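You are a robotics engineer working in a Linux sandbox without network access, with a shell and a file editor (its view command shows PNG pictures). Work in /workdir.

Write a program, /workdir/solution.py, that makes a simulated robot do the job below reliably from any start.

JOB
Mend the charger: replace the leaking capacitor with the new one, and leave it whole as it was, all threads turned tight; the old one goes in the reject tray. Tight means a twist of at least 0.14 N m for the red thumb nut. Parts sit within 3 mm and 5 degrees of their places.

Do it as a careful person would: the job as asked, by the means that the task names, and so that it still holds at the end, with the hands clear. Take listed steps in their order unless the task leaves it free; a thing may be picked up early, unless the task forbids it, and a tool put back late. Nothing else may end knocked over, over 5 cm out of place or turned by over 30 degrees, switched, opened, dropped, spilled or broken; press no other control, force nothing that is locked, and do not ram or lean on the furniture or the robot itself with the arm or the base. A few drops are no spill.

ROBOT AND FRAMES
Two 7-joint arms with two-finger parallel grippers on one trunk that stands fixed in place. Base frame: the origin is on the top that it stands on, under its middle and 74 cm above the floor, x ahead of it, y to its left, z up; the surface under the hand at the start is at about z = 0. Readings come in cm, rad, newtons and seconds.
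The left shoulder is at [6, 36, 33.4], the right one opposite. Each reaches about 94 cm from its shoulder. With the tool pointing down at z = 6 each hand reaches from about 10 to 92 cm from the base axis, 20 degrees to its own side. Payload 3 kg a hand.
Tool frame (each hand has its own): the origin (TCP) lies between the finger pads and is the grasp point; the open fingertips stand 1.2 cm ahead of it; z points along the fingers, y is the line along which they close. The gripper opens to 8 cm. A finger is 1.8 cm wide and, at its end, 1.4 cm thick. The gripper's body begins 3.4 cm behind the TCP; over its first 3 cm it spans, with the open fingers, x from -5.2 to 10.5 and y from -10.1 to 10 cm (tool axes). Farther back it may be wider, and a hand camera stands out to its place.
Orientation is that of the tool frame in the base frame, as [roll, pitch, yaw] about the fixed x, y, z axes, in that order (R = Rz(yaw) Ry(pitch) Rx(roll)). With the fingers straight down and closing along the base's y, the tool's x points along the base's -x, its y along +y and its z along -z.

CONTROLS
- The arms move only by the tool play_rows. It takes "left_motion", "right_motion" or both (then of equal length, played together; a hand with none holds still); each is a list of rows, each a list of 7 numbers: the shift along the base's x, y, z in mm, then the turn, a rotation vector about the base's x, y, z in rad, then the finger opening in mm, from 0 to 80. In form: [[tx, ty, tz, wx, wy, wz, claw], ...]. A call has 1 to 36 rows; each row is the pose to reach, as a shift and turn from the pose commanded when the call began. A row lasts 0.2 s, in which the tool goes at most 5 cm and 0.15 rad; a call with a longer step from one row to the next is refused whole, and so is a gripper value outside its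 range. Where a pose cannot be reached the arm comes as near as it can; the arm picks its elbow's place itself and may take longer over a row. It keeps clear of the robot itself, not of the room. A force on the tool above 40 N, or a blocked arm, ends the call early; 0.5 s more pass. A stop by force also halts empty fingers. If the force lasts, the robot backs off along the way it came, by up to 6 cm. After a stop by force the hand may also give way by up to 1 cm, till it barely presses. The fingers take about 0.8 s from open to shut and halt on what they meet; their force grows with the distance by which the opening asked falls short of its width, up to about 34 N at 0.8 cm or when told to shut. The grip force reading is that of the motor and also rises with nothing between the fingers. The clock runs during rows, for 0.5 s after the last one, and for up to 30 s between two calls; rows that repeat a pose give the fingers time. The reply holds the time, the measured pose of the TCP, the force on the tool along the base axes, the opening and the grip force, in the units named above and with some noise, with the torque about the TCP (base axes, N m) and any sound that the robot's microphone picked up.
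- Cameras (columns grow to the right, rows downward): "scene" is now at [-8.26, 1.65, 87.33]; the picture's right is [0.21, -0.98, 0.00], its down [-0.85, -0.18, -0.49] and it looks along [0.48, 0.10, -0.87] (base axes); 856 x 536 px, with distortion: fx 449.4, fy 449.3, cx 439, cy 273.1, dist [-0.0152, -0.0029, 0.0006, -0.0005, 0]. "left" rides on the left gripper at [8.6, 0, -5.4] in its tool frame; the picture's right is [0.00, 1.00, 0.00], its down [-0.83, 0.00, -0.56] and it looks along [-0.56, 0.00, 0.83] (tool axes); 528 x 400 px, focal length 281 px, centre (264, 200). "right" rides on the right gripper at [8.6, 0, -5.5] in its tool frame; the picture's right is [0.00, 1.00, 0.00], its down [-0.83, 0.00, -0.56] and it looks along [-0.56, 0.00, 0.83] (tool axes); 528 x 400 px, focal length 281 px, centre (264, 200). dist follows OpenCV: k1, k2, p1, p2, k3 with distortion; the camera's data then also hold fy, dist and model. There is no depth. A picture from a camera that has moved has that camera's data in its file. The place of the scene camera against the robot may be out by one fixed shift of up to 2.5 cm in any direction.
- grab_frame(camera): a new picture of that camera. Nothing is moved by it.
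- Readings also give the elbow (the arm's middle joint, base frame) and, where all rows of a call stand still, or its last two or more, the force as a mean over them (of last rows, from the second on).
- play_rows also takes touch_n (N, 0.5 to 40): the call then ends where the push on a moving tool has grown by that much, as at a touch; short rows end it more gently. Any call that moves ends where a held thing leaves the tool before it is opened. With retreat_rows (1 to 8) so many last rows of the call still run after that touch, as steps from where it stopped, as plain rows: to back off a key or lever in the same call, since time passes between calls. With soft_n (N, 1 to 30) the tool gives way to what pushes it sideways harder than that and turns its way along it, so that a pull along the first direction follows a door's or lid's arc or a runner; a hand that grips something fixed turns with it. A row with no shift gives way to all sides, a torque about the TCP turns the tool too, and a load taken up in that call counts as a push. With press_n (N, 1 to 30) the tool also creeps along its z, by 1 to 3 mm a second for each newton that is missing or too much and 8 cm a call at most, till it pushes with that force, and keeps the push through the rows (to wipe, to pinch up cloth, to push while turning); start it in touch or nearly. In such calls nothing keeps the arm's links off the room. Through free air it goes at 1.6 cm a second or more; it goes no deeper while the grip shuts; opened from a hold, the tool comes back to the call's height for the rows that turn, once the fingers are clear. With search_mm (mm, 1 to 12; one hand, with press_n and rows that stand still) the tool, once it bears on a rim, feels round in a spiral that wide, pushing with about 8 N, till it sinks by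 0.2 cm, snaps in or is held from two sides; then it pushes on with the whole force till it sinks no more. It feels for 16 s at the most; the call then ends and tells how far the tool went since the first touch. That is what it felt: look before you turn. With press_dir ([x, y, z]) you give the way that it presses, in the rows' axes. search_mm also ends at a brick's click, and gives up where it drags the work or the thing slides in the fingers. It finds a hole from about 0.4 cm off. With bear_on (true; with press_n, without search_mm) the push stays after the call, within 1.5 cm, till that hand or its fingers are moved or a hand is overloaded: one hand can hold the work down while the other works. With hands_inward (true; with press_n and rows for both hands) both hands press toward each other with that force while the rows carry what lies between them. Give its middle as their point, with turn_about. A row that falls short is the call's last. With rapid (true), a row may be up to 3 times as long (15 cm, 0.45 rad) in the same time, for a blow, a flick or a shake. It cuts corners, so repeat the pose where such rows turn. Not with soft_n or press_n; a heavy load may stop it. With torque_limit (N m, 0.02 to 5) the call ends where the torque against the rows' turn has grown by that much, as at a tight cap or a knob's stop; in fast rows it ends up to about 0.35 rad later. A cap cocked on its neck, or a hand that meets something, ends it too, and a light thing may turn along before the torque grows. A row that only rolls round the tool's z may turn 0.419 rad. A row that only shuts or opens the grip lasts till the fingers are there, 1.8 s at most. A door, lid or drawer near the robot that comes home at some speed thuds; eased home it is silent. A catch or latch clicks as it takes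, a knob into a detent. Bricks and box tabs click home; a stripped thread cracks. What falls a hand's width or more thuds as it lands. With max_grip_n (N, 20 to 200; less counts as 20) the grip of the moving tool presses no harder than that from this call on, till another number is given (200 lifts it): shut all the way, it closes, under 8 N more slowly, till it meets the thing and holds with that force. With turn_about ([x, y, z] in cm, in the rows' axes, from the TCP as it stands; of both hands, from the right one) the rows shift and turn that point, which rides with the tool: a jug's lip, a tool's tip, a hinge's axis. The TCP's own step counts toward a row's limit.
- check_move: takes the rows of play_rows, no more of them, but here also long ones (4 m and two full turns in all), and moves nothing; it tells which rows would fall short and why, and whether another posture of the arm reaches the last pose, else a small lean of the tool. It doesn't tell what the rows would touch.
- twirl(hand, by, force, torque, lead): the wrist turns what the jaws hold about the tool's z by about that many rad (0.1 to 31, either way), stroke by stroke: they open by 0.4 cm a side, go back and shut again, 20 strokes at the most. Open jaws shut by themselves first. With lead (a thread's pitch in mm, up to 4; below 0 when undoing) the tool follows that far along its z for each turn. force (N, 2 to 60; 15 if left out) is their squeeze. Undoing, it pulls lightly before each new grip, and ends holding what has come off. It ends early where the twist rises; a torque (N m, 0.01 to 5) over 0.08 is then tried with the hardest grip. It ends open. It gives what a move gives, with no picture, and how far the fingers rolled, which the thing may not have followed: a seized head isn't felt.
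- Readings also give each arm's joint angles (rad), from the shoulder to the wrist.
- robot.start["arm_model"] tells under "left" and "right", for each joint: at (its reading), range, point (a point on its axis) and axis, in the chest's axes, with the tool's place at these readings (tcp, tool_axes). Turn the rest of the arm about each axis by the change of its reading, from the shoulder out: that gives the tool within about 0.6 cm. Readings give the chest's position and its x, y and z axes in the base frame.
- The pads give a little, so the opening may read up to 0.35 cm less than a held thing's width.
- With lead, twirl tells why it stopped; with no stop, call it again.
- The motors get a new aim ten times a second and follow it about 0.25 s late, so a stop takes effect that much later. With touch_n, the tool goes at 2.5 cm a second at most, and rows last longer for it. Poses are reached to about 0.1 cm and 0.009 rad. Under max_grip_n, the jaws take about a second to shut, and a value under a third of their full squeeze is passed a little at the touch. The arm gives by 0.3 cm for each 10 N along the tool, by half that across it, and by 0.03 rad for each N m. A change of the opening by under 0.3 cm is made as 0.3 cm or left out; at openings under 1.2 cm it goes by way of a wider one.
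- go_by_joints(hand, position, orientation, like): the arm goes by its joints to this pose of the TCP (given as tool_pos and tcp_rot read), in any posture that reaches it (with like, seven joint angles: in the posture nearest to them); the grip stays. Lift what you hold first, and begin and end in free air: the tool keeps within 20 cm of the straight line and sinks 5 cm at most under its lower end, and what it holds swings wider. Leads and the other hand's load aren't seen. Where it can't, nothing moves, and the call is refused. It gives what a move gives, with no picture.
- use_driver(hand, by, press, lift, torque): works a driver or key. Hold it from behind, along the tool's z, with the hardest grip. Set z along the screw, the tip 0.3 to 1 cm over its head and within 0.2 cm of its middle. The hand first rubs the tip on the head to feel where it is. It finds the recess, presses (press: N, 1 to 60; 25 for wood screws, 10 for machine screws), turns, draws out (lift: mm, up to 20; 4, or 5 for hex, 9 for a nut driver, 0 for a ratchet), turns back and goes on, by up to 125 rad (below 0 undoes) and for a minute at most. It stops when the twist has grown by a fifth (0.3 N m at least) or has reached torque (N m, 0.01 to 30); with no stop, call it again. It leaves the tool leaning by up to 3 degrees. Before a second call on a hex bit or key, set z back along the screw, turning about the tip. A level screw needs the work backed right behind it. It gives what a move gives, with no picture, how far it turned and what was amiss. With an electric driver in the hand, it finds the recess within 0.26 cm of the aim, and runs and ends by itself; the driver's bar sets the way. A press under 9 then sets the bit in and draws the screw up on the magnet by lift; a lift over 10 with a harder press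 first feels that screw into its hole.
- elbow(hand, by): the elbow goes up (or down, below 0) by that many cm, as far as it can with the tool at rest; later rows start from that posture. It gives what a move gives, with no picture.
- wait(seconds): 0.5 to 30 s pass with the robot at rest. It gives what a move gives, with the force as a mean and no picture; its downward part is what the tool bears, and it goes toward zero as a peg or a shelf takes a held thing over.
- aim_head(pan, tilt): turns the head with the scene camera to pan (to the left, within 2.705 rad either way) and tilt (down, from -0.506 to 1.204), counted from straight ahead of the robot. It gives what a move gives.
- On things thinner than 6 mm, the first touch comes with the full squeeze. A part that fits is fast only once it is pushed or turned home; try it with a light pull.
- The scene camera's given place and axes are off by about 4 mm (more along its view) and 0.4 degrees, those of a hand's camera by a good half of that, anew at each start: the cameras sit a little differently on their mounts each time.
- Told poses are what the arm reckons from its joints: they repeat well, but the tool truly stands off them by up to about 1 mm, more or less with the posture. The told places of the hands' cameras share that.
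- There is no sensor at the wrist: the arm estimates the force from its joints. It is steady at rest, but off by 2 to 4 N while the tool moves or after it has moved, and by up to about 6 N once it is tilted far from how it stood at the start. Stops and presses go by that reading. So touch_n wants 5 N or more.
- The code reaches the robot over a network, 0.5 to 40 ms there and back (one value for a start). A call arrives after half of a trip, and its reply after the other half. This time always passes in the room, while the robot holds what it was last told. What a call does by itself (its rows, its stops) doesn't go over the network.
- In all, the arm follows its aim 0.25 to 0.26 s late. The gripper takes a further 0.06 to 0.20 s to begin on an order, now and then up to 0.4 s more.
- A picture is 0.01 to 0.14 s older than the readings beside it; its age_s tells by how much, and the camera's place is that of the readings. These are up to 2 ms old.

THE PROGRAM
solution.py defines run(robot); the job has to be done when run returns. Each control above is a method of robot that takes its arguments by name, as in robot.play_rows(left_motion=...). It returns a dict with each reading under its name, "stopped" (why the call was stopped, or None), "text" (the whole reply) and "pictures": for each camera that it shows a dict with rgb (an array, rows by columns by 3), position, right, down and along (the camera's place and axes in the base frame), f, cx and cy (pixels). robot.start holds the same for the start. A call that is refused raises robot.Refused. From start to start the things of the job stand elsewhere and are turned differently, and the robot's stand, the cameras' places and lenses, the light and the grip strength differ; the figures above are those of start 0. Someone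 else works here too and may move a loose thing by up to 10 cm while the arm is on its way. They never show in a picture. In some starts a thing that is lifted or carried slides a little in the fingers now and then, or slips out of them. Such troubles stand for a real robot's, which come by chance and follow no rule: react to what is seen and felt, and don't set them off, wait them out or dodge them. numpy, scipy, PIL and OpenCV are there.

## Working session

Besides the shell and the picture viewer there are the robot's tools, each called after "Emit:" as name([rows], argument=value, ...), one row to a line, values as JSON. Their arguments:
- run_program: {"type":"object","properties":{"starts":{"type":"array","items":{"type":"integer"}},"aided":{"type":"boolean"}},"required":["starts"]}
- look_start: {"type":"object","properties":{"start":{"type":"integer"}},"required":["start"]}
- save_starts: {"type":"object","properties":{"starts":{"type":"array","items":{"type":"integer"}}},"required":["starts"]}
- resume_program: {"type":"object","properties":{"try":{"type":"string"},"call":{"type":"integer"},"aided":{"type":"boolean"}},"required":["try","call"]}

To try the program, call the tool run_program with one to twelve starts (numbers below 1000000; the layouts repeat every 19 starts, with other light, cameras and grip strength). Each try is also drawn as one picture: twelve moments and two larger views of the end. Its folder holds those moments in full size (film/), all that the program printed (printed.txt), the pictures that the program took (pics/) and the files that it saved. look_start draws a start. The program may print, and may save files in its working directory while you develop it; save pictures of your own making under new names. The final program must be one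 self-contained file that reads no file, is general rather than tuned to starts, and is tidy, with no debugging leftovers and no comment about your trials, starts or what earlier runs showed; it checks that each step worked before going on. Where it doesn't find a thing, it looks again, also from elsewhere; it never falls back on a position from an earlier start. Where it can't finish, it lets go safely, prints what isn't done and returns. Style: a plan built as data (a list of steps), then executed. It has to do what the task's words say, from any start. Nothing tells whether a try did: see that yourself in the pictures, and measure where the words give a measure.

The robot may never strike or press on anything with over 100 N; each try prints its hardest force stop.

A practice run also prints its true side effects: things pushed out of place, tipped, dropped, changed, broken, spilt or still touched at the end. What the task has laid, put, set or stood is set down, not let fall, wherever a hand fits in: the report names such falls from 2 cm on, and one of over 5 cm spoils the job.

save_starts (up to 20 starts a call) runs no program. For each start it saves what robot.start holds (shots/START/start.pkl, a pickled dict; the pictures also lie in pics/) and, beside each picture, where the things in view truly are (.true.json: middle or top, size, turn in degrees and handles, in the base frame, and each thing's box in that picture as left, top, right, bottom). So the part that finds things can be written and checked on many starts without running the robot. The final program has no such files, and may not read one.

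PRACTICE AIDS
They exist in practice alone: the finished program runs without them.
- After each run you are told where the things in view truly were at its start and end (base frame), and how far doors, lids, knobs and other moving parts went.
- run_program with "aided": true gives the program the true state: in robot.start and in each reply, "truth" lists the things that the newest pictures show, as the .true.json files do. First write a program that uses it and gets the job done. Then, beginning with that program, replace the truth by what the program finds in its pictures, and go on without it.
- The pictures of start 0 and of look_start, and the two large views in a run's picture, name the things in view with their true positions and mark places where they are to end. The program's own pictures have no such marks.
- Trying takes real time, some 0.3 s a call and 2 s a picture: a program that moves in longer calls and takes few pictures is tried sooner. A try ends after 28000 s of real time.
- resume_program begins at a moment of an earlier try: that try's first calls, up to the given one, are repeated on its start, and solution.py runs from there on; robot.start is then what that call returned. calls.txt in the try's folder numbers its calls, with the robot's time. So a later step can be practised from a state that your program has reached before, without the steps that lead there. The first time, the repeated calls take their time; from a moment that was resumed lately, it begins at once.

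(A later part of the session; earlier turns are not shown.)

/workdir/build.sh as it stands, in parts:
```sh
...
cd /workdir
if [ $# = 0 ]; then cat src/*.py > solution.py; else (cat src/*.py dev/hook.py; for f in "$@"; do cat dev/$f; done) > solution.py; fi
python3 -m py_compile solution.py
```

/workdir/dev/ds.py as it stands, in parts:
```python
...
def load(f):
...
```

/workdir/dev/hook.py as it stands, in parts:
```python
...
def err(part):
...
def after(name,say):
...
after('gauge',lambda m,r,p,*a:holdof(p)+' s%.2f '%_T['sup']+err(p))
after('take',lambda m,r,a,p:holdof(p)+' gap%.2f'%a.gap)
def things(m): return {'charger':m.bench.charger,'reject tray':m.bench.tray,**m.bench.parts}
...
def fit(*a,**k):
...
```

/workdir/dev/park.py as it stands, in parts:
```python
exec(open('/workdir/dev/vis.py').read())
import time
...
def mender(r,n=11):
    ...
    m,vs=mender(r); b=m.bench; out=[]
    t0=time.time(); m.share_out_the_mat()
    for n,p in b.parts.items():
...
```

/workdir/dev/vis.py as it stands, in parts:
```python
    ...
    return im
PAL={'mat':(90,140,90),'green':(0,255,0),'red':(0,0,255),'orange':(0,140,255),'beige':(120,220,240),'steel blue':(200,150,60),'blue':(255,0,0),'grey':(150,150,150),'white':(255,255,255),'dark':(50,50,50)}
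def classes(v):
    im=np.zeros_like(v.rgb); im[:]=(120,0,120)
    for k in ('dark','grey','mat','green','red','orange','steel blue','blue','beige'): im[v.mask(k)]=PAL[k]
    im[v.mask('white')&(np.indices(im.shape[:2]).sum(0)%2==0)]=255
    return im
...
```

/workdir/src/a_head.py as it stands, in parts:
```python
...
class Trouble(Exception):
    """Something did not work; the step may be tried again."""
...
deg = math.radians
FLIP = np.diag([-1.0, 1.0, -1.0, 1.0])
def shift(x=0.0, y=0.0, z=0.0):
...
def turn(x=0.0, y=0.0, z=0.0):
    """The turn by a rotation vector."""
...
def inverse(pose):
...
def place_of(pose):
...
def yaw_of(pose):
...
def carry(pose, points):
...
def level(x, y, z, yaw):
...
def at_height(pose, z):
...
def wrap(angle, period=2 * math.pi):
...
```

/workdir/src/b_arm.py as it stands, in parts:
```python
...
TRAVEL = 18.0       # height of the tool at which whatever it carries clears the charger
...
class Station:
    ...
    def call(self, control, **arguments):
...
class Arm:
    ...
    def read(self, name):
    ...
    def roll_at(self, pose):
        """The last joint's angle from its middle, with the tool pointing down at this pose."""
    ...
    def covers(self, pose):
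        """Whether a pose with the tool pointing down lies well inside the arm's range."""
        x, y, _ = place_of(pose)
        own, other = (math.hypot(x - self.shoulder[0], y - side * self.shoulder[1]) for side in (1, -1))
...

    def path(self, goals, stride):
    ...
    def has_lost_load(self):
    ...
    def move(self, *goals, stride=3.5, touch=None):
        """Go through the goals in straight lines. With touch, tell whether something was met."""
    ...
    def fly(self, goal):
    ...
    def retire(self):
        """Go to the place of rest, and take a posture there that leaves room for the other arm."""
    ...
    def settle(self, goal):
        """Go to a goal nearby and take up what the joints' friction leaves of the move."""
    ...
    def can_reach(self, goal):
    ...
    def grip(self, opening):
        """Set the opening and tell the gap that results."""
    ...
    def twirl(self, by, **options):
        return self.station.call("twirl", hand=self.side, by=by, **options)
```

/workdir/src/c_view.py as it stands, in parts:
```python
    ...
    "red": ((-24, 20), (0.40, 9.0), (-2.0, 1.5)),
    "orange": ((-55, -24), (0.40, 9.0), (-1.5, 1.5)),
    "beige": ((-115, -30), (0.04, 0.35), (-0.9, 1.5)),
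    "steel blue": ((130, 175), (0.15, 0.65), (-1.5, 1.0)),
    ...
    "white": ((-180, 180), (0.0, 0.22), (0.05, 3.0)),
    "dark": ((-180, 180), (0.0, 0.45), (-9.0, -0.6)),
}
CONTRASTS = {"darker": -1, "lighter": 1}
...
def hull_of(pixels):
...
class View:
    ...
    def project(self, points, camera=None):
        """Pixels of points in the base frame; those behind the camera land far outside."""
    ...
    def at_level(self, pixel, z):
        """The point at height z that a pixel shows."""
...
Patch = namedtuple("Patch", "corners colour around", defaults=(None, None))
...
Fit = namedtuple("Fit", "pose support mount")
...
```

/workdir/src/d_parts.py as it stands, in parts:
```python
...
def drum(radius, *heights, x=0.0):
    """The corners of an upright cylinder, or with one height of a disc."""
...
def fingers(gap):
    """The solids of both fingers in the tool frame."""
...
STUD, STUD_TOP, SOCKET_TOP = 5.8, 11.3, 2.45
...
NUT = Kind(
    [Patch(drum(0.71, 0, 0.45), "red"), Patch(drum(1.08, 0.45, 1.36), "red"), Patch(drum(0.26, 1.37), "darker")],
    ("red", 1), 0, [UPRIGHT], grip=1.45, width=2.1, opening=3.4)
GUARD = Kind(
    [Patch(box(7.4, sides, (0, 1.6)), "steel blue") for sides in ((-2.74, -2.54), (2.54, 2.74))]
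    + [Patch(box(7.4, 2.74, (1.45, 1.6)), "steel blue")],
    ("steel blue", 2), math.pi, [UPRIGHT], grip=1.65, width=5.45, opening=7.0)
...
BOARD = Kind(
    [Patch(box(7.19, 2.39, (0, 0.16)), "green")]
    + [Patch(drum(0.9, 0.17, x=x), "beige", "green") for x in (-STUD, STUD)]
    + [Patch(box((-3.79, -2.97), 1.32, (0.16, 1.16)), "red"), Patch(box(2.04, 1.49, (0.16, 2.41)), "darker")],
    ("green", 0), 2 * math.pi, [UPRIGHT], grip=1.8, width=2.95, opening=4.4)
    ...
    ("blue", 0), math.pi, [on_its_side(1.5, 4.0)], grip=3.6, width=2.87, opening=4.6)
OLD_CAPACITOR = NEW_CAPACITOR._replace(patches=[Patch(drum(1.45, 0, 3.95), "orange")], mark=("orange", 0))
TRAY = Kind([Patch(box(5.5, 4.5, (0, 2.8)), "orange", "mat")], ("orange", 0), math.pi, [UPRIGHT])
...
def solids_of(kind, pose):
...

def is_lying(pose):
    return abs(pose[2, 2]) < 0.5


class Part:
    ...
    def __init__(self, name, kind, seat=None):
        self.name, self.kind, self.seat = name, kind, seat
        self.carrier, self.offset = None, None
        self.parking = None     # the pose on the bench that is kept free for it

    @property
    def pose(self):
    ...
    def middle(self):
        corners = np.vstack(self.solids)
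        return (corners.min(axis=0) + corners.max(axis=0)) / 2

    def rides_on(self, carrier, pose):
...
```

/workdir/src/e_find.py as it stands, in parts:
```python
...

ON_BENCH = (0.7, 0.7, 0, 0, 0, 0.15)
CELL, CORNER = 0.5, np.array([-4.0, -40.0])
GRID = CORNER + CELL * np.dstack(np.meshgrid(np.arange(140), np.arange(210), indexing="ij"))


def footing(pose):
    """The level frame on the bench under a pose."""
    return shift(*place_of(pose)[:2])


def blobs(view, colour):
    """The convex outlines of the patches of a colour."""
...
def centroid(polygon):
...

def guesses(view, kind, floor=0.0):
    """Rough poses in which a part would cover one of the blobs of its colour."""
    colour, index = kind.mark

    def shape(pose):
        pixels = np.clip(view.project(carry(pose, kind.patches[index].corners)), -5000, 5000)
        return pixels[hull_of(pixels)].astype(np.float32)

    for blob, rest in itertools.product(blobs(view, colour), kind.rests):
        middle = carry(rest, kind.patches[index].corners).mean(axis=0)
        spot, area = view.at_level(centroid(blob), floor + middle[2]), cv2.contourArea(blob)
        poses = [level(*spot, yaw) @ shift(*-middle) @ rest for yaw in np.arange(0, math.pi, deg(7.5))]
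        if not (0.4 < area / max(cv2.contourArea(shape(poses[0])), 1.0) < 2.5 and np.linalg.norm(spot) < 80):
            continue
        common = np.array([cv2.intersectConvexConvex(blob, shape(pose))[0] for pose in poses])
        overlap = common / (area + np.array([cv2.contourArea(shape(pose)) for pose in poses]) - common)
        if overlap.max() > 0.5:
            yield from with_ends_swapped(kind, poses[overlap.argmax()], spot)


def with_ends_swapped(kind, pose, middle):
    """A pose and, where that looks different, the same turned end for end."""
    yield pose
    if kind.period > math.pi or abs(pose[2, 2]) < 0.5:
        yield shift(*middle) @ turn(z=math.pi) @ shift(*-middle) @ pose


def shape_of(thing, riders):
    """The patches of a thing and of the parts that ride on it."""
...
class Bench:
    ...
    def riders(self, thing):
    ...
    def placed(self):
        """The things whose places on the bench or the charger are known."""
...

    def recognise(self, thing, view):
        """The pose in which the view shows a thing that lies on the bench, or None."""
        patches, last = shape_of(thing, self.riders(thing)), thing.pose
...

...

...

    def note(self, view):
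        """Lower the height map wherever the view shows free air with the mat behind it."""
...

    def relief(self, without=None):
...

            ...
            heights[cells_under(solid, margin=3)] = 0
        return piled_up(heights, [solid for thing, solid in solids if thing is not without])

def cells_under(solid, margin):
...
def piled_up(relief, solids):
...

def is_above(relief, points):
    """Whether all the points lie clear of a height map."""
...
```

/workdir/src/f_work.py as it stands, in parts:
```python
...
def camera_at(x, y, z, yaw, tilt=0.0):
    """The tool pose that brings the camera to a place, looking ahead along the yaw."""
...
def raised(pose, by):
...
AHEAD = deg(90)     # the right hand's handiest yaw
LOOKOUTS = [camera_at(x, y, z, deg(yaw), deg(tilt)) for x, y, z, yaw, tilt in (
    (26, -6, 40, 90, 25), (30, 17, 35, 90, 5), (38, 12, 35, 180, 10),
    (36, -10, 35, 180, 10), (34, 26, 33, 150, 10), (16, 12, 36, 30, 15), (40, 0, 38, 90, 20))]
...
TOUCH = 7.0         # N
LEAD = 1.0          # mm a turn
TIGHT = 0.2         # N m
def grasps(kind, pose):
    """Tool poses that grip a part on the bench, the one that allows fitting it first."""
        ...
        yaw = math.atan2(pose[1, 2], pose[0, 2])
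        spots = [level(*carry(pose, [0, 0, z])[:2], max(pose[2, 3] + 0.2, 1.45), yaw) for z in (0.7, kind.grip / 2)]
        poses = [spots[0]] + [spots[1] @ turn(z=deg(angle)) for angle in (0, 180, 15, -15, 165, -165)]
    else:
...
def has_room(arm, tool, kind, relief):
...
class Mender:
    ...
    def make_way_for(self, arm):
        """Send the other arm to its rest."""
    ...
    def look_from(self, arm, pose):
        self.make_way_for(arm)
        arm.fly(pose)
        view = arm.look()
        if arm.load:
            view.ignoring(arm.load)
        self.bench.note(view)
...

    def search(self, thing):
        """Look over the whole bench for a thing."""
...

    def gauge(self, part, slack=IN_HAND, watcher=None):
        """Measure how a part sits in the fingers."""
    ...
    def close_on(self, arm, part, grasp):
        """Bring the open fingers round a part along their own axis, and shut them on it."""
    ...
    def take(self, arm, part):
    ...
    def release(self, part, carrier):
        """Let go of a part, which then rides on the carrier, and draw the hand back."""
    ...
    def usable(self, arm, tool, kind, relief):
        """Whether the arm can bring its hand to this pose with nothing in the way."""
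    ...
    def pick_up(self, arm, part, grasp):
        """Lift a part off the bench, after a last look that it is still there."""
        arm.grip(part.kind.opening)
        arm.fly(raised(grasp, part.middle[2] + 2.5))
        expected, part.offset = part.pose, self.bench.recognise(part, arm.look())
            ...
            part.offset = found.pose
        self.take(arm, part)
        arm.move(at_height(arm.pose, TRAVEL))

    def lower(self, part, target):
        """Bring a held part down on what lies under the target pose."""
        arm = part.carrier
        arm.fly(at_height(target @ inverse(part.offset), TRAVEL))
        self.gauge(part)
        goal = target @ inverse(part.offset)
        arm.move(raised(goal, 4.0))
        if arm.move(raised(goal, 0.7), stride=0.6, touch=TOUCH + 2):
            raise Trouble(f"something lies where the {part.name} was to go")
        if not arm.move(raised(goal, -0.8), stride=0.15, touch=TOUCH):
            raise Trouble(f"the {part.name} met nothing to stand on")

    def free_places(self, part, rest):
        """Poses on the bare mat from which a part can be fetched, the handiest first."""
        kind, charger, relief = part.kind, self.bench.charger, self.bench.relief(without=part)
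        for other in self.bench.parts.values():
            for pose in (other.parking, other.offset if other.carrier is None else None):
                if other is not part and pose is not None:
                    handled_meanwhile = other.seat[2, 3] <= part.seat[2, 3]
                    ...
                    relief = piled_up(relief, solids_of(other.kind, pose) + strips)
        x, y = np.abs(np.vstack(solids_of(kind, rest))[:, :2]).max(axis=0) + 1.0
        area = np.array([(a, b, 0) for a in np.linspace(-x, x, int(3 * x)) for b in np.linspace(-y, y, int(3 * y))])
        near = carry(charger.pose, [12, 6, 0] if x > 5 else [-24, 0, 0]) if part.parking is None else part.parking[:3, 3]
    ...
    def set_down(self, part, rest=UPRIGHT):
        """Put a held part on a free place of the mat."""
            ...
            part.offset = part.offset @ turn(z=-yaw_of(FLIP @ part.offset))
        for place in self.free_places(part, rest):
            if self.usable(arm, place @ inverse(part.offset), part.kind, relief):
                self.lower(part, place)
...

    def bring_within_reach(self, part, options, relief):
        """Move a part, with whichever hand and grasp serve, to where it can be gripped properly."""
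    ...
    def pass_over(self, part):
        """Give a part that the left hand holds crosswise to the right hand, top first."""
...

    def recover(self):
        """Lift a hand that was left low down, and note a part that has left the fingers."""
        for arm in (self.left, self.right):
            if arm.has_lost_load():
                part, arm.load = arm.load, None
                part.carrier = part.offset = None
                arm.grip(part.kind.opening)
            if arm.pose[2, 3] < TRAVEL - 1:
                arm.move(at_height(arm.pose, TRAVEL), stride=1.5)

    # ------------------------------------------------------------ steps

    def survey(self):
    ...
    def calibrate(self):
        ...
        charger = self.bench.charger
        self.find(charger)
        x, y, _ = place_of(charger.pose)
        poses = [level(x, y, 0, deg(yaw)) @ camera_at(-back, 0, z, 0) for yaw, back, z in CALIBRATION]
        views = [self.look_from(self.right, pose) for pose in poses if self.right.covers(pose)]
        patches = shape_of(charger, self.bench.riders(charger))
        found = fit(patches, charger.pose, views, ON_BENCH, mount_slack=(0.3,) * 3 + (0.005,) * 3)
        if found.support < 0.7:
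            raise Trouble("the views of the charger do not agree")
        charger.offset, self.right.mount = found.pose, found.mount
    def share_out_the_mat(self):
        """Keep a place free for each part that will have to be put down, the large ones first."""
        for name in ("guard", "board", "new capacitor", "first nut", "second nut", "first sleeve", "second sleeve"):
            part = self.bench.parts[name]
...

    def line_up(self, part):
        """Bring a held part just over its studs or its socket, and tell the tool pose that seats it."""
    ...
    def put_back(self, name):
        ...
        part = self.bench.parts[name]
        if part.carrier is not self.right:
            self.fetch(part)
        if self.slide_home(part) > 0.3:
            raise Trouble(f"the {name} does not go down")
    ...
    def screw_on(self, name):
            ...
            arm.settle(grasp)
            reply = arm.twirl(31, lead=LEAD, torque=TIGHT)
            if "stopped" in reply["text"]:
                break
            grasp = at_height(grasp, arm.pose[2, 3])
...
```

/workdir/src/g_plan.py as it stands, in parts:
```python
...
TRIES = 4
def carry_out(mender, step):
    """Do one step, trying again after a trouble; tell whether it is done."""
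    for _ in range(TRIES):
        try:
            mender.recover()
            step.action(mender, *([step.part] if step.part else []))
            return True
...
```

```bash
cd /workdir && python3 - <<'EOF'
def sub(p,*pairs):
    s=open(p).read()
    for a,b in pairs:
        assert a in s,(p,a); s=s.replace(a,b)
    open(p,'w').write(s)
def between(p,a,b,new):
    s=open(p).read(); i=s.index(a); j=s.index(b,i) if b else len(s); open(p,'w').write(s[:i]+new+s[j:])
open('/workdir/dev/ed.py','w').write('''def sub(p,*pairs):
    p='/workdir/'+p; s=open(p).read()
    for a,b in pairs:
        assert a in s,(p,a); s=s.replace(a,b)
    open(p,'w').write(s)
def between(p,a,b,new):
    p='/workdir/'+p; s=open(p).read(); i=s.index(a); j=s.index(b,i+1) if b else len(s); open(p,'w').write(s[:i]+new+s[j:])
''')
sub('src/c_view.py',('''    "orange": ((-55, -24), (0.40, 9.0), (-1.5, 1.5)),
''','''    "orange": ((-50, -10), (0.45, 9.0), (-1.8, 1.5)),
    "brown": ((-90, -35), (0.22, 9.0), (-2.5, -0.1)),
'''),('''    "dark": ((-180, 180), (0.0, 0.45), (-9.0, -0.6)),
''',''))
sub('src/d_parts.py',('''Patch(drum(1.45, 0, 3.95), "orange")], mark=("orange", 0))''','''Patch(drum(1.45, 0, 3.95), "brown")], mark=("brown", 0))'''),
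('''        self.parking = None     # the pose on the bench that is kept free for it
''','''        self.parking = None     # the pose on the bench that is kept free for it
        self.lost_over = None   # the place where it last left the fingers
'''))
sub('src/b_arm.py',('''        return NEAREST < own < 79 and other > 18 and abs(self.roll_at(pose)) < 2.5
''','''        return NEAREST < own < 80 and other > 17 and abs(self.roll_at(pose)) < 2.5

    def is_contorted(self):
        """Whether the elbow has swung far from the posture that it has at rest."""
        return abs(self.read("joint angles")[2] - self.posture[2]) > 1.1
'''),('''        return self.station.call("twirl", hand=self.side, by=by, **options)
''','''        text = self.station.call("twirl", hand=self.side, by=by, **options)["text"]
        if "still held" not in text:
            self.opening = self.gap
        return text
'''))
P='src/e_find.py'
sub(P,('ON_BENCH = (0.7, 0.7, 0, 0, 0, 0.15)\n','ON_BENCH = (0.7, 0.7, 0, 0, 0, 0.15)\nANYWHERE = (0.7, 0.7, 0.7, 0.1, 0.1, 0.15)\nBASES = (((0, 0), 6.5), ((6, 36), 11.5), ((6, -36), 11.5))\n'))
between(P,'def guesses(','def with_ends_swapped','''def guesses(view, kind, floors):
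    """Rough poses in which a part would cover one of the blobs of its colour.

    floors holds the levels that it may lie on, each with a mask of where that level is.
    """
    colour, index = kind.mark

    def shape(pose):
        pixels = np.clip(view.project(carry(pose, kind.patches[index].corners)), -5000, 5000)
        return pixels[hull_of(pixels)].astype(np.float32)

    for blob, rest, (floor, extent) in itertools.product(blobs(view, colour), kind.rests, floors):
        middle = carry(rest, kind.patches[index].corners).mean(axis=0)
        spot, area = view.at_level(centroid(blob), floor + middle[2]), cv2.contourArea(blob)
        if not values_at(extent, spot[None], beyond=False)[0]:
            continue
        poses = [level(*spot, yaw) @ shift(*-middle) @ rest for yaw in np.arange(0, math.pi, deg(7.5))]
        if not 0.4 < area / max(cv2.contourArea(shape(poses[0])), 1.0) < 2.5:
            continue
        common = np.array([cv2.intersectConvexConvex(blob, shape(pose))[0] for pose in poses])
        overlap = common / (area + np.array([cv2.contourArea(shape(pose)) for pose in poses]) - common)
        if overlap.max() > 0.5:
            yield from with_ends_swapped(kind, poses[overlap.argmax()], spot)


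''')
between(P,'    def recognise(','    def note(','''    def floors(self):
        """The levels that a part may have fallen on: the low parts of the bench, and the tops of things."""
        tops = [(solid[:, 2].max(), cells_under(solid, margin=2)) for thing in self.placed()
                if thing is not self.tray for solid in thing.solids]
        return [(0.0, self.relief() < 10)] + tops

    def recognise(self, thing, view, fallen=False):
        """The pose in which the view shows a thing, or None; a fallen one may lie on top of others."""
        patches, last = shape_of(thing, self.riders(thing)), thing.pose
        twins = [part.middle for part in self.placed() if part.kind is thing.kind and part is not thing]

        def best(poses):
            fits = [fit(patches, pose, [view], ANYWHERE if fallen else ON_BENCH, footing(pose)) for pose in poses]
            fits = [found for found in fits if all(np.linalg.norm(twin - middle_of(thing.kind, found.pose)) > 1.4
                                                   for twin in twins)]
            return max(fits, key=lambda found: found.support, default=Fit(None, 0.0, None))

        found = best([] if last is None else with_ends_swapped(thing.kind, last, thing.middle))
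        if found.support < 0.75:
            floors = self.floors() if fallen else [(0.0, np.ones(GRID.shape[:2], bool))]
            found = max(found, best(guesses(view, thing.kind, floors)), key=lambda found: found.support)
        if found.support < (0.6 if fallen else 0.5):
            return None
        reversed_ = last is not None and abs(wrap(yaw_of(found.pose) - yaw_of(last))) > math.pi / 2
        return found.pose @ turn(z=math.pi) if reversed_ and thing.kind is GUARD else found.pose

''')
sub(P,('''        return piled_up(heights, [solid for thing, solid in solids if thing is not without])''','''        for centre, radius in BASES:
            heights[np.linalg.norm(GRID - centre, axis=2) < radius] = 30
        return piled_up(heights, [solid for thing, solid in solids if thing is not without])'''),
('''    return shift(*place_of(pose)[:2])''','''    return shift(*place_of(pose))'''),('The level frame on the bench under a pose.','The level frame at the origin of a pose.'))
between(P,'def is_above',None,'''def values_at(layer, points, beyond):
    """What a map of the bench holds under the points."""
    cells = ((points[:, :2] - CORNER) / CELL).round().astype(int)
    inside = ((cells >= 0) & (cells < layer.shape)).all(axis=1)
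    return np.where(inside, layer[tuple((cells * inside[:, None]).T)], beyond)


def is_above(relief, points):
    """Whether all the points lie clear of a height map."""
    return bool((values_at(relief, points, beyond=np.inf) <= np.maximum(points[:, 2], 0)).all())
''')
sub('src/d_parts.py',('''        corners = np.vstack(self.solids)
        return (corners.min(axis=0) + corners.max(axis=0)) / 2
''','''        return middle_of(self.kind, self.pose)
'''),('''def is_lying(''','''def middle_of(kind, pose):
    corners = np.vstack(solids_of(kind, pose))
    return (corners.min(axis=0) + corners.max(axis=0)) / 2


def is_lying('''))
P='src/f_work.py'
sub(P,('''        spots = [level(*carry(pose, [0, 0, z])[:2], max(pose[2, 3] + 0.2, 1.45), yaw) for z in (0.7, kind.grip / 2)]
''','''        height = max(pose[2, 3] + 0.2, np.vstack(solids_of(kind, pose))[:, 2].min() + 1.45)
        spots = [level(*carry(pose, [0, 0, z])[:2], height, yaw) for z in (kind.grip - 2.6 + 0.3 * (kind.grip - 2.6) * -1, kind.grip / 2)]
'''),('''        self.make_way_for(arm)
        arm.fly(pose)
''','''        self.make_way_for(arm)
        if arm is self.right and arm.is_contorted():
            arm.retire()
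        arm.fly(pose)
'''))
sub(P,("(kind.grip - 2.6 + 0.3 * (kind.grip - 2.6) * -1, kind.grip / 2)","(min(0.7, kind.grip - 2.3), kind.grip / 2)"))
between(P,'    def search(','    def gauge(','''    def close_views(self, spot, size):
        """Arms and tool poses for views of a spot from nearly above, from several sides."""
        aside = 7.0 if self.right.load and self.right.load.kind in (GUARD, BOARD) else 0.0
        for arm, angle in itertools.product((self.right, self.left), (0, 60, -60, 30, -30, 90, -90, 120)):
            yaw = deg(angle) + (AHEAD if arm is self.right else 0.0)
            pose = level(*spot[:2], 0, yaw) @ camera_at(-3.0 - size, aside, TRAVEL + 5.5, 0)
            if arm.covers(pose):
                yield arm, pose

    def views_of(self, thing):
        """Close views of a thing, taken one by one as they are asked for."""
        size = np.linalg.norm(np.vstack(thing.solids)[:, :2] - thing.middle[:2], axis=1).max()
        for arm, pose in self.close_views(thing.middle, size):
            self.make_way_for(arm)
            if arm.can_reach(pose):
                yield self.look_from(arm, pose)

    def search(self, thing):
        """Look for a thing, first where it was lost and then over the whole bench."""
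        fallen = thing.seat is not None
        nearby = [] if thing.lost_over is None else list(self.close_views(thing.lost_over, 5.0))[:3]
        for arm, pose in nearby + [(self.right, lookout) for lookout in LOOKOUTS]:
            self.make_way_for(arm)
            if arm.can_reach(pose):
                thing.offset = self.bench.recognise(thing, self.look_from(arm, pose), fallen)
                if thing.offset is not None and (not fallen or self.triangulate(thing)):
                    return
        raise Trouble(f"the {thing.name} is nowhere to be seen")

    def triangulate(self, part):
        """Measure the height and the tilt of a part from two sides; tell whether it is truly there."""
        views = list(itertools.islice(self.views_of(part), 2))
        if len({view.arm for view in views}) > 1:
            views.pop()
        found = views and fit(part.kind.patches, part.pose, views, ANYWHERE, footing(part.pose), reaches=(20, 10, 5, 3, 2))
        part.offset = found.pose if found and found.support > 0.5 else None
        return part.offset is not None

    def find(self, thing):
        """Measure from close by where a thing lies, searching for it if it has gone."""
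        for _ in range(3):
            if thing.offset is None:
                self.search(thing)
            expected = thing.middle
            sightings = (self.bench.recognise(thing, view) for view in itertools.islice(self.views_of(thing), 2))
            thing.offset = next((pose for pose in sightings if pose is not None), None)
            if thing.offset is not None and np.linalg.norm(thing.middle - expected) < 2.0:
                return
        raise Trouble(f"the {thing.name} was not seen clearly")

''')
sub(P,('''        arm.fly(raised(grasp, part.middle[2] + 2.5))''','''        arm.fly(raised(grasp, 4.0))'''),
('''        self.take(arm, part)
        arm.move(at_height(arm.pose, TRAVEL))

    def lower(self, part, target):
        """Bring a held part down on what lies under the target pose."""
        arm = part.carrier
        arm.fly(at_height(target @ inverse(part.offset), TRAVEL))
        self.gauge(part)
        goal = target @ inverse(part.offset)
        arm.move(raised(goal, 4.0))
''','''        self.take(arm, part)
        self.lift(part)

    def lift(self, part):
        """Raise a held part straight up, feeling its way as long as it may be on the studs."""
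        arm, charger = part.carrier, self.bench.charger
        rise = STUD_TOP + 0.5 - part.pose[2, 3]
        if part.kind is OLD_CAPACITOR:
            arm.move(raised(arm.pose, 1.5), stride=0.4)
        elif 0 < rise < 6 and np.linalg.norm((part.middle - place_of(charger.pose))[:2]) < 8:
            if arm.move(raised(arm.pose, rise), stride=0.4, touch=2 * TOUCH):
                self.release(part, charger)
                raise Trouble(f"the {part.name} is stuck")
        arm.move(at_height(arm.pose, TRAVEL))

    def lower(self, part, target):
        """Bring a held part down on what lies under the target pose."""
        arm = part.carrier
        goal = target @ inverse(part.offset)
        arm.fly(raised(goal, 4.0))
'''),
('''    def free_places(self, part, rest):
        """Poses on the bare mat from which a part can be fetched, the handiest first."""''','''    def free_places(self, part, rest, margin=0):
        """Poses on the bare mat from which a part can be fetched, the handiest first."""'''),
('''        x, y = np.abs(np.vstack(solids_of(kind, rest))[:, :2]).max(axis=0) + 1.0
''','''        relief = cv2.dilate(relief, np.ones((2 * margin + 1,) * 2, np.uint8))
        x, y = np.abs(np.vstack(solids_of(kind, rest))[:, :2]).max(axis=0) + 0.7
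'''))
between(P,'        for place in self.free_places(part, rest):\n','    def bring_within_reach','''        places, guard = self.free_places(part, rest), self.bench.parts["guard"]
        if part.kind is BOARD and guard.carrier is None:
            places = itertools.chain(places, [raised(guard.pose, 1.6)])
        for place in places:
            tool = place @ inverse(part.offset)
            if (not is_lying(rest) or has_room(arm, tool, part.kind, relief)) and arm.can_reach(tool):
                arm.fly(at_height(tool, TRAVEL))
                self.gauge(part)
                self.lower(part, place)
                self.release(part, None)
                part.offset = shift(*(place_of(part.pose) - place_of(place))[:2]) @ place
                return
        raise Trouble(f"there is no room for the {part.name}")

    def fetch(self, part):
        """Get a part from wherever it lies into the right hand, held as it is needed for fitting."""
        if part.carrier is self.bench.charger:
            self.detach(part)
        if part.carrier is not None and is_lying(FLIP @ part.offset):
            self.set_down(part, part.kind.rests[-1])
        for _ in range(3):
            if part.carrier is self.right:
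                return
            self.find(part)
            taker, relief = self.taker(part.pose), self.bench.relief(without=part)
            options = grasps(part.kind, part.pose)
            proper = options[:1] if part.kind.period or is_lying(part.pose) else options
            grasp = next((grasp for grasp in proper if self.usable(taker, grasp, part.kind, relief)), None)
            if grasp is None:
                self.bring_within_reach(part, options, relief)
            else:
                self.pick_up(taker, part, grasp)
            if part.carrier is self.left:
                self.pass_over(part)
        if part.carrier is not self.right:
            raise Trouble(f"the {part.name} cannot be taken the right way")

''')
between(P,'    def recover(','    # ------------------------------------------------------------ steps','''    def recover(self):
        """Bring the hands into free air after a trouble, and note a part that has left the fingers."""
        for arm in (self.right, self.left):
            if arm.has_lost_load():
                part, arm.load = arm.load, None
                part.lost_over, part.carrier, part.offset = part.middle, None, None
            if arm.load is None and arm.opening < arm.gap - 0.3:
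                arm.grip(min(arm.gap + 1.2, 8.0))
            arm.move(arm.pose @ shift(z=-3.0), stride=1.0)
            arm.move(at_height(arm.pose, max(TRAVEL, arm.pose[2, 3])), stride=1.5)

''')
sub(P,('''        self.find(charger)
        x, y, _ = place_of(charger.pose)
''','''        if charger.offset is None:
            self.search(charger)
        x, y, _ = place_of(charger.pose)
'''),('''mount_slack=(0.3,) * 3 + (0.005,) * 3)
        if found.support < 0.7:
''','''mount_slack=(0.3,) * 3 + (0.005,) * 3,
                    reaches=(20, 10, 5, 3, 2))
        if found.support < 0.7:
            charger.offset = None
'''))
between(P,'        for name in ("guard", "board"','    def line_up(','''        for name in ("guard", "new capacitor", "first nut", "second nut", "first sleeve", "second sleeve", "board"):
            part = self.bench.parts[name]
            places = (place for margin in (1, 0) for place in self.free_places(part, part.kind.rests[0], margin))
            part.parking = next((place for place in itertools.islice(places, 30)
                                 if is_lying(place) or self.right.can_reach(grasps(part.kind, place)[0])), None)

    def unscrew(self, part, grasp):
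        """Turn a nut till it comes off its thread."""
        arm = self.right
        for _ in range(6):
            if "come off" in arm.twirl(-31, lead=-LEAD):
                return
            arm.settle(at_height(grasp, arm.pose[2, 3]))
        raise Trouble(f"the {part.name} does not come off")

    def detach(self, part):
        """Take a part off the charger."""
        arm = self.right
        self.find(self.bench.charger)
        grasp = part.pose @ level(0, 0, part.kind.grip, deg(-35) if part.kind is OLD_CAPACITOR else 0.0) @ FLIP
        arm.grip(part.kind.opening)
        arm.fly(raised(grasp, 2.5))
        self.close_on(arm, part, grasp)
        hold = inverse(arm.pose) @ part.pose
        if part.kind is NUT:
            self.unscrew(part, grasp)
        part.carrier, part.offset, arm.load = arm, hold, part
        self.lift(part)

    def take_off(self, name):
        """Take a part off the charger and stand it on the mat."""
        part = self.bench.parts[name]
        self.fetch(part)
        self.set_down(part)

    def discard(self, name):
        """Pull the old capacitor and lay it in the tray."""
        part, tray = self.bench.parts[name], self.bench.tray
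        self.fetch(part)
        self.find(tray)
        relief = self.bench.relief(without=tray)
        part.offset = part.offset @ turn(z=-yaw_of(FLIP @ part.offset))
        yaws = sorted(np.arange(4) * math.pi / 2 + yaw_of(tray.pose), key=lambda yaw: abs(wrap(yaw - AHEAD)))
        for yaw, side in itertools.product(yaws, (1, -1)):
            target = level(*place_of(tray.pose)[:2], 1.15, yaw) @ shift(-1.5 * side) @ turn(y=deg(20) * side)
            if self.usable(self.right, target @ inverse(part.offset), part.kind, relief):
                self.lower(part, target)
                self.release(part, tray)
                return
        raise Trouble("the hand does not fit over the tray")

''')
sub(P,('''        if part.carrier is not self.right:
            self.fetch(part)
''','''        self.fetch(part)
'''),('''            reply = arm.twirl(31, lead=LEAD, torque=TIGHT)
            if "stopped" in reply["text"]:
''','''            if "stopped" in arm.twirl(31, lead=LEAD, torque=TIGHT):
'''))
sub('src/g_plan.py',('''    for _ in range(TRIES):
        try:
            mender.recover()
''','''    for attempt in range(TRIES):
        try:
            if attempt:
                mender.recover()
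'''))
sub('dev/hook.py',("after('take',","after('triangulate',lambda m,r,p:p.name+' s%.2f '%_T['sup']+err(p))\nafter('share_out_the_mat',lambda m,r:str({n[:8]:p.parking is not None and (*place_of(p.parking)[:2].round().astype(int).tolist(),round(math.degrees(yaw_of(p.parking)))) for n,p in m.bench.parts.items()}))\nafter('take',"))
sub('dev/park.py',("t0=time.time();","t0=time.time(); m.right.can_reach=lambda t:True;"))
sub('dev/vis.py',("'dark','grey'","'grey'"),("'red','orange'","'brown','orange','red'"),("'dark':(50,50,50)","'brown':(0,60,110)"))
EOF
python3 dev/park.py; ./build.sh full.py
```

```text
runs/018_start10 ['n22,-11,0', 'b35,33,90', 'f26,-5,150', 's30,-15,30', 'g28,35,90', 'f16,-9,90', 's12,-5,120'] 0.8s
runs/018_start13 ['n26,-6,0', 'NONE board', 'f14,-8,90', 's13,9,90', 'g20,2,90', 'f36,-4,90', 's20,-9,90'] 1.0s
runs/018_start16 ['n25,-13,0', 'NONE board', 'f20,2,30', 's25,41,60', 'g15,-8,90', 'f28,36,30', 's21,-11,30'] 1.5s
runs/018_start17 ['n28,-9,0', 'b19,17,90', 'f33,-14,60', 's24,-2,90', 'g28,32,60', 'f30,-1,120', 's18,-5,90'] 0.4s
runs/018_start3 ['n20,-9,0', 'NONE board', 'f17,-5,90', 's12,-8,120', 'g28,33,90', 'f28,-13,90', 's21,-1,90'] 0.7s
runs/018_start6 ['n25,-11,0', 'b34,34,90', 'f20,-11,90', 's14,-8,90', 'g14,16,90', 'f21,-7,90', 's23,-2,120'] 0.4s
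runs/018_start7 ['n28,-9,0', 'b39,34,120', 'f25,-5,90', 's23,-9,90', 'g28,35,90', 'f36,-13,90', 's24,-13,90'] 0.3s
runs/019_start0 ['n30,-11,0', 'b15,17,90', 'f37,-15,90', 's25,-11,90', 'g28,35,90', 'f26,-7,90', 's40,-11,90'] 0.3s
runs/019_start16 ['n25,-13,0', 'NONE board', 'f20,2,30', 's32,-11,180', 'g15,-8,90', 'f28,36,30', 's21,-11,30'] 1.5s
runs/019_start2 ['n30,-8,0', 'b39,34,90', 'f29,-15,90', 's33,-19,90', 'g28,32,60', 'f35,-13,90', 's31,0,90'] 0.3s
```

```bash
cd /workdir && cat build.sh && wc -l src/*.py dev/hook.py && cat src/a_head.py src/b_arm.py
```

```text
#!/bin/bash
# build.sh -> clean solution; build.sh x.py ... -> with dev hook and extra files
cd /workdir
if [ $# = 0 ]; then cat src/*.py > solution.py; else (cat src/*.py dev/hook.py; for f in "$@"; do cat dev/$f; done) > solution.py; fi
python3 -m py_compile solution.py
   86 src/a_head.py
  172 src/b_arm.py
  213 src/c_view.py
  142 src/d_parts.py
  158 src/e_find.py
  454 src/f_work.py
   49 src/g_plan.py
   80 dev/hook.py
 1354 total
"""Mend the charger: swap the leaking capacitor for the new one and close it up again.

The right hand does the work. The left hand takes the new capacitor off the bench and passes
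it over end first, so that the right hand holds it upright. Everything is found with the hand
cameras, by fitting the outlines of the parts to the pictures.

Lengths are in cm and angles in rad. A pose is a 4 x 4 matrix in the base frame.
"""
import itertools
import math
from collections import namedtuple

import cv2
import numpy as np
from scipy.ndimage import map_coordinates
from scipy.optimize import least_squares
from scipy.spatial.transform import Rotation


class Trouble(Exception):
    """Something did not work; the step may be tried again."""


# ---------------------------------------------------------------- poses

deg = math.radians
FLIP = np.diag([-1.0, 1.0, -1.0, 1.0])


def shift(x=0.0, y=0.0, z=0.0):
    pose = np.eye(4)
    pose[:3, 3] = x, y, z
    return pose


def turn(x=0.0, y=0.0, z=0.0):
    """The turn by a rotation vector."""
    pose = np.eye(4)
    pose[:3, :3] = Rotation.from_rotvec([x, y, z]).as_matrix()
    return pose


def nudge(step):
    """The pose of a shift (first three numbers) and a turn (last three)."""
    return shift(*step[:3]) @ turn(*step[3:])


def inverse(pose):
    return np.linalg.inv(pose)


def place_of(pose):
    return pose[:3, 3].copy()


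def turn_of(pose):
    return Rotation.from_matrix(pose[:3, :3]).as_rotvec()


def yaw_of(pose):
    return math.atan2(pose[1, 0], pose[0, 0])


def carry(pose, points):
    return np.asarray(points, float) @ pose[:3, :3].T + pose[:3, 3]


def level(x, y, z, yaw):
    return shift(x, y, z) @ turn(z=yaw)


def at_height(pose, z):
    return shift(z=z - pose[2, 3]) @ pose


def apart(a, b):
    """Distance and angle between two poses."""
    return np.linalg.norm(a[:3, 3] - b[:3, 3]), np.linalg.norm(turn_of(a @ inverse(b)))


def unit(vector):
    return vector / np.maximum(np.linalg.norm(vector, axis=-1, keepdims=True), 1e-9)


def wrap(angle, period=2 * math.pi):
    return (angle + period / 2) % period - period / 2


# ---------------------------------------------------------------- arms

TRAVEL = 18.0       # height of the tool at which whatever it carries clears the charger
NEAREST = 28.5      # how near to its own shoulder a hand works well


class Station:
    """The robot and its newest readings."""

    def __init__(self, robot):
        self.robot, self.readings = robot, robot.start

    def call(self, control, **arguments):
        try:
            reply = getattr(self.robot, control)(**arguments)
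        except self.robot.Refused as refusal:
            raise Trouble(f"{control} was refused: {refusal}") from refusal
        self.readings = {**self.readings, **reply}
        return reply


class Arm:
    """One arm with its gripper and its camera."""

    def __init__(self, station, side, travel, rest, posture):
        model = station.readings["arm_model"][side]
        self.station, self.side, self.travel = station, side, travel
        self.rest, self.posture = rest, posture
        self.shoulder = np.add(model["point"][0], station.readings["chest position"])
        self.outward = math.copysign(1.0, self.shoulder[1])
        self.roll_middle = np.mean(model["range"][6])
        self.opening = min(8.0, self.gap)
        self.mount = np.zeros(6)    # how the camera truly sits against its told place
        self.white = None           # the mat's colour as this camera sees it
        self.load = None            # the part in the fingers

    def read(self, name):
        return np.array(self.station.readings[f"{self.side}_{name}"], float)

    @property
    def pose(self):
        pose = shift(*self.read("tool_pos"))
        pose[:3, :3] = Rotation.from_euler("xyz", self.read("tcp_rot")).as_matrix()
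        return pose

    @property
    def gap(self):
        return float(self.read("finger_gap"))

    def look(self):
        picture = self.station.call("grab_frame", camera=self.side)["pictures"][self.side]
        if self.white is None:
            self.white = mat_colour(picture["rgb"])
        return View(picture, self)

    def bearing(self, pose):
        """The direction from the shoulder to the wrist of this tool pose."""
        wrist = carry(pose, [0, 0, -21]) - self.shoulder
        return math.atan2(wrist[1], wrist[0])

    def roll_at(self, pose):
        """The last joint's angle from its middle, with the tool pointing down at this pose."""
        return wrap(self.bearing(pose) - yaw_of(pose @ FLIP) + self.outward * self.roll_middle)

    def covers(self, pose):
        """Whether a pose with the tool pointing down lies well inside the arm's range."""
        x, y, _ = place_of(pose)
        own, other = (math.hypot(x - self.shoulder[0], y - side * self.shoulder[1]) for side in (1, -1))
        return NEAREST < own < 80 and other > 17 and abs(self.roll_at(pose)) < 2.5

    def is_contorted(self):
        """Whether the elbow has swung far from the posture that it has at rest."""
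        return abs(self.read("joint angles")[2] - self.posture[2]) > 1.1

    def path(self, goals, stride):
        """Poses for rows through the goals, rolling the way that the wrist has room."""
        start, poses = self.pose, []
        roll = -self.outward * (self.read("joint angles")[6] - self.roll_middle)
        for goal in goals:
            axis = np.cross(start[:3, 2], goal[:3, 2])
            lean = math.atan2(np.linalg.norm(axis), start[:3, 2] @ goal[:3, 2])
            leaning = unit(axis) * lean
            twist = yaw_of(inverse(turn(*leaning) @ start) @ goal)
            roll += self.bearing(goal) - self.bearing(start)
            twist = wrap(roll + twist) - roll
            roll += twist
            way = place_of(goal) - place_of(start)
            count = math.ceil(max(np.linalg.norm(way) / stride, (lean + abs(twist)) / 0.14, 1))
            for part in np.r_[np.arange(1, count + 1) / count, 1.0]:
                pose = turn(*(leaning * part)) @ start @ turn(z=twist * part)
                pose[:3, 3] = place_of(start) + way * part
                poses.append(pose)
            start = goal
        return poses

    def row(self, origin, pose):
        step = 10 * (place_of(pose) - place_of(origin))
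        return [float(v) for v in (*step, *turn_of(pose @ inverse(origin)), 10 * self.opening)]

    def play(self, rows, **options):
        reply = self.station.call("play_rows", **{f"{self.side}_motion": rows}, **options)
        if self.has_lost_load():
            raise Trouble(f"the {self.load.name} slipped out of the fingers")
        return reply

    def has_lost_load(self):
        return self.load is not None and self.gap < self.load.kind.width - 0.5

    def move(self, *goals, stride=3.5, touch=None):
        """Go through the goals in straight lines. With touch, tell whether something was met."""
        origin, poses = self.pose, self.path(goals, stride)
        options = {"touch_n": touch} if touch else {}
        for first in range(0, len(poses), 36):
            batch = poses[first:first + 36]
            reply = self.play([self.row(origin, pose) for pose in batch], **options)
            if reply["stopped"] and touch:
                return True
            if reply["stopped"]:
                raise Trouble(f"the {self.side} hand was stopped: {reply['stopped']}")
            distance, angle = apart(self.pose, batch[-1])
            if "out of reach" in reply["text"] and (distance > 0.5 or angle > 0.05):
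                raise Trouble(f"the {self.side} hand cannot reach {place_of(batch[-1]).round()}")
            origin = batch[-1]
        return False

    def route(self, goal):
        """The way up, across and down to a goal, bending round the arm's own shoulder."""
        start, height = self.pose, max(self.travel, goal[2, 3])
        ends = [[at_height(pose, height)] if pose[2, 3] < height - 0.5 else [] for pose in (start, goal)]
        line = np.linspace(place_of(start), place_of(goal), 30)[:, :2] - self.shoulder[:2]
        x, y = line[np.linalg.norm(line, axis=1).argmin()]
        bend = []
        if math.hypot(x, y) < min(NEAREST, *np.linalg.norm(line[[0, -1]], axis=1)) - 1:
            bend = [level(*self.shoulder[:2], height, math.atan2(y, x)) @ shift(NEAREST + 4) @ FLIP]
        return (*ends[0], *bend, *ends[1], goal)

    def fly(self, goal):
        self.move(*self.route(goal))

    def retire(self):
        """Go to the place of rest, and take a posture there that leaves room for the other arm."""
        self.fly(self.rest)
        self.station.call("go_by_joints", hand=self.side, position=place_of(self.rest).tolist(), like=self.posture,
                          orientation=Rotation.from_matrix(self.rest[:3, :3]).as_euler("xyz").tolist())

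    def settle(self, goal):
        """Go to a goal nearby and take up what the joints' friction leaves of the move."""
        for _ in range(3):
            self.move(goal, stride=1.5)
            distance, angle = apart(self.pose, goal)
            if distance < 0.07 and angle < 0.008:
                return

    def can_reach(self, goal):
        origin, poses = self.pose, self.path(self.route(goal), 3.5)
        picked = np.linspace(0, len(poses) - 1, min(len(poses), 24)).round().astype(int)
        rows = [self.row(origin, poses[i]) for i in picked]
        return "fall short" not in self.station.call("check_move", **{f"{self.side}_motion": rows})["text"]

    def grip(self, opening):
        """Set the opening and tell the gap that results."""
        self.opening = opening
        self.play([self.row(np.eye(4), np.eye(4))] * 2)
        return self.gap

    def twirl(self, by, **options):
        text = self.station.call("twirl", hand=self.side, by=by, **options)["text"]
        if "still held" not in text:
            self.opening = self.gap
        return text
```

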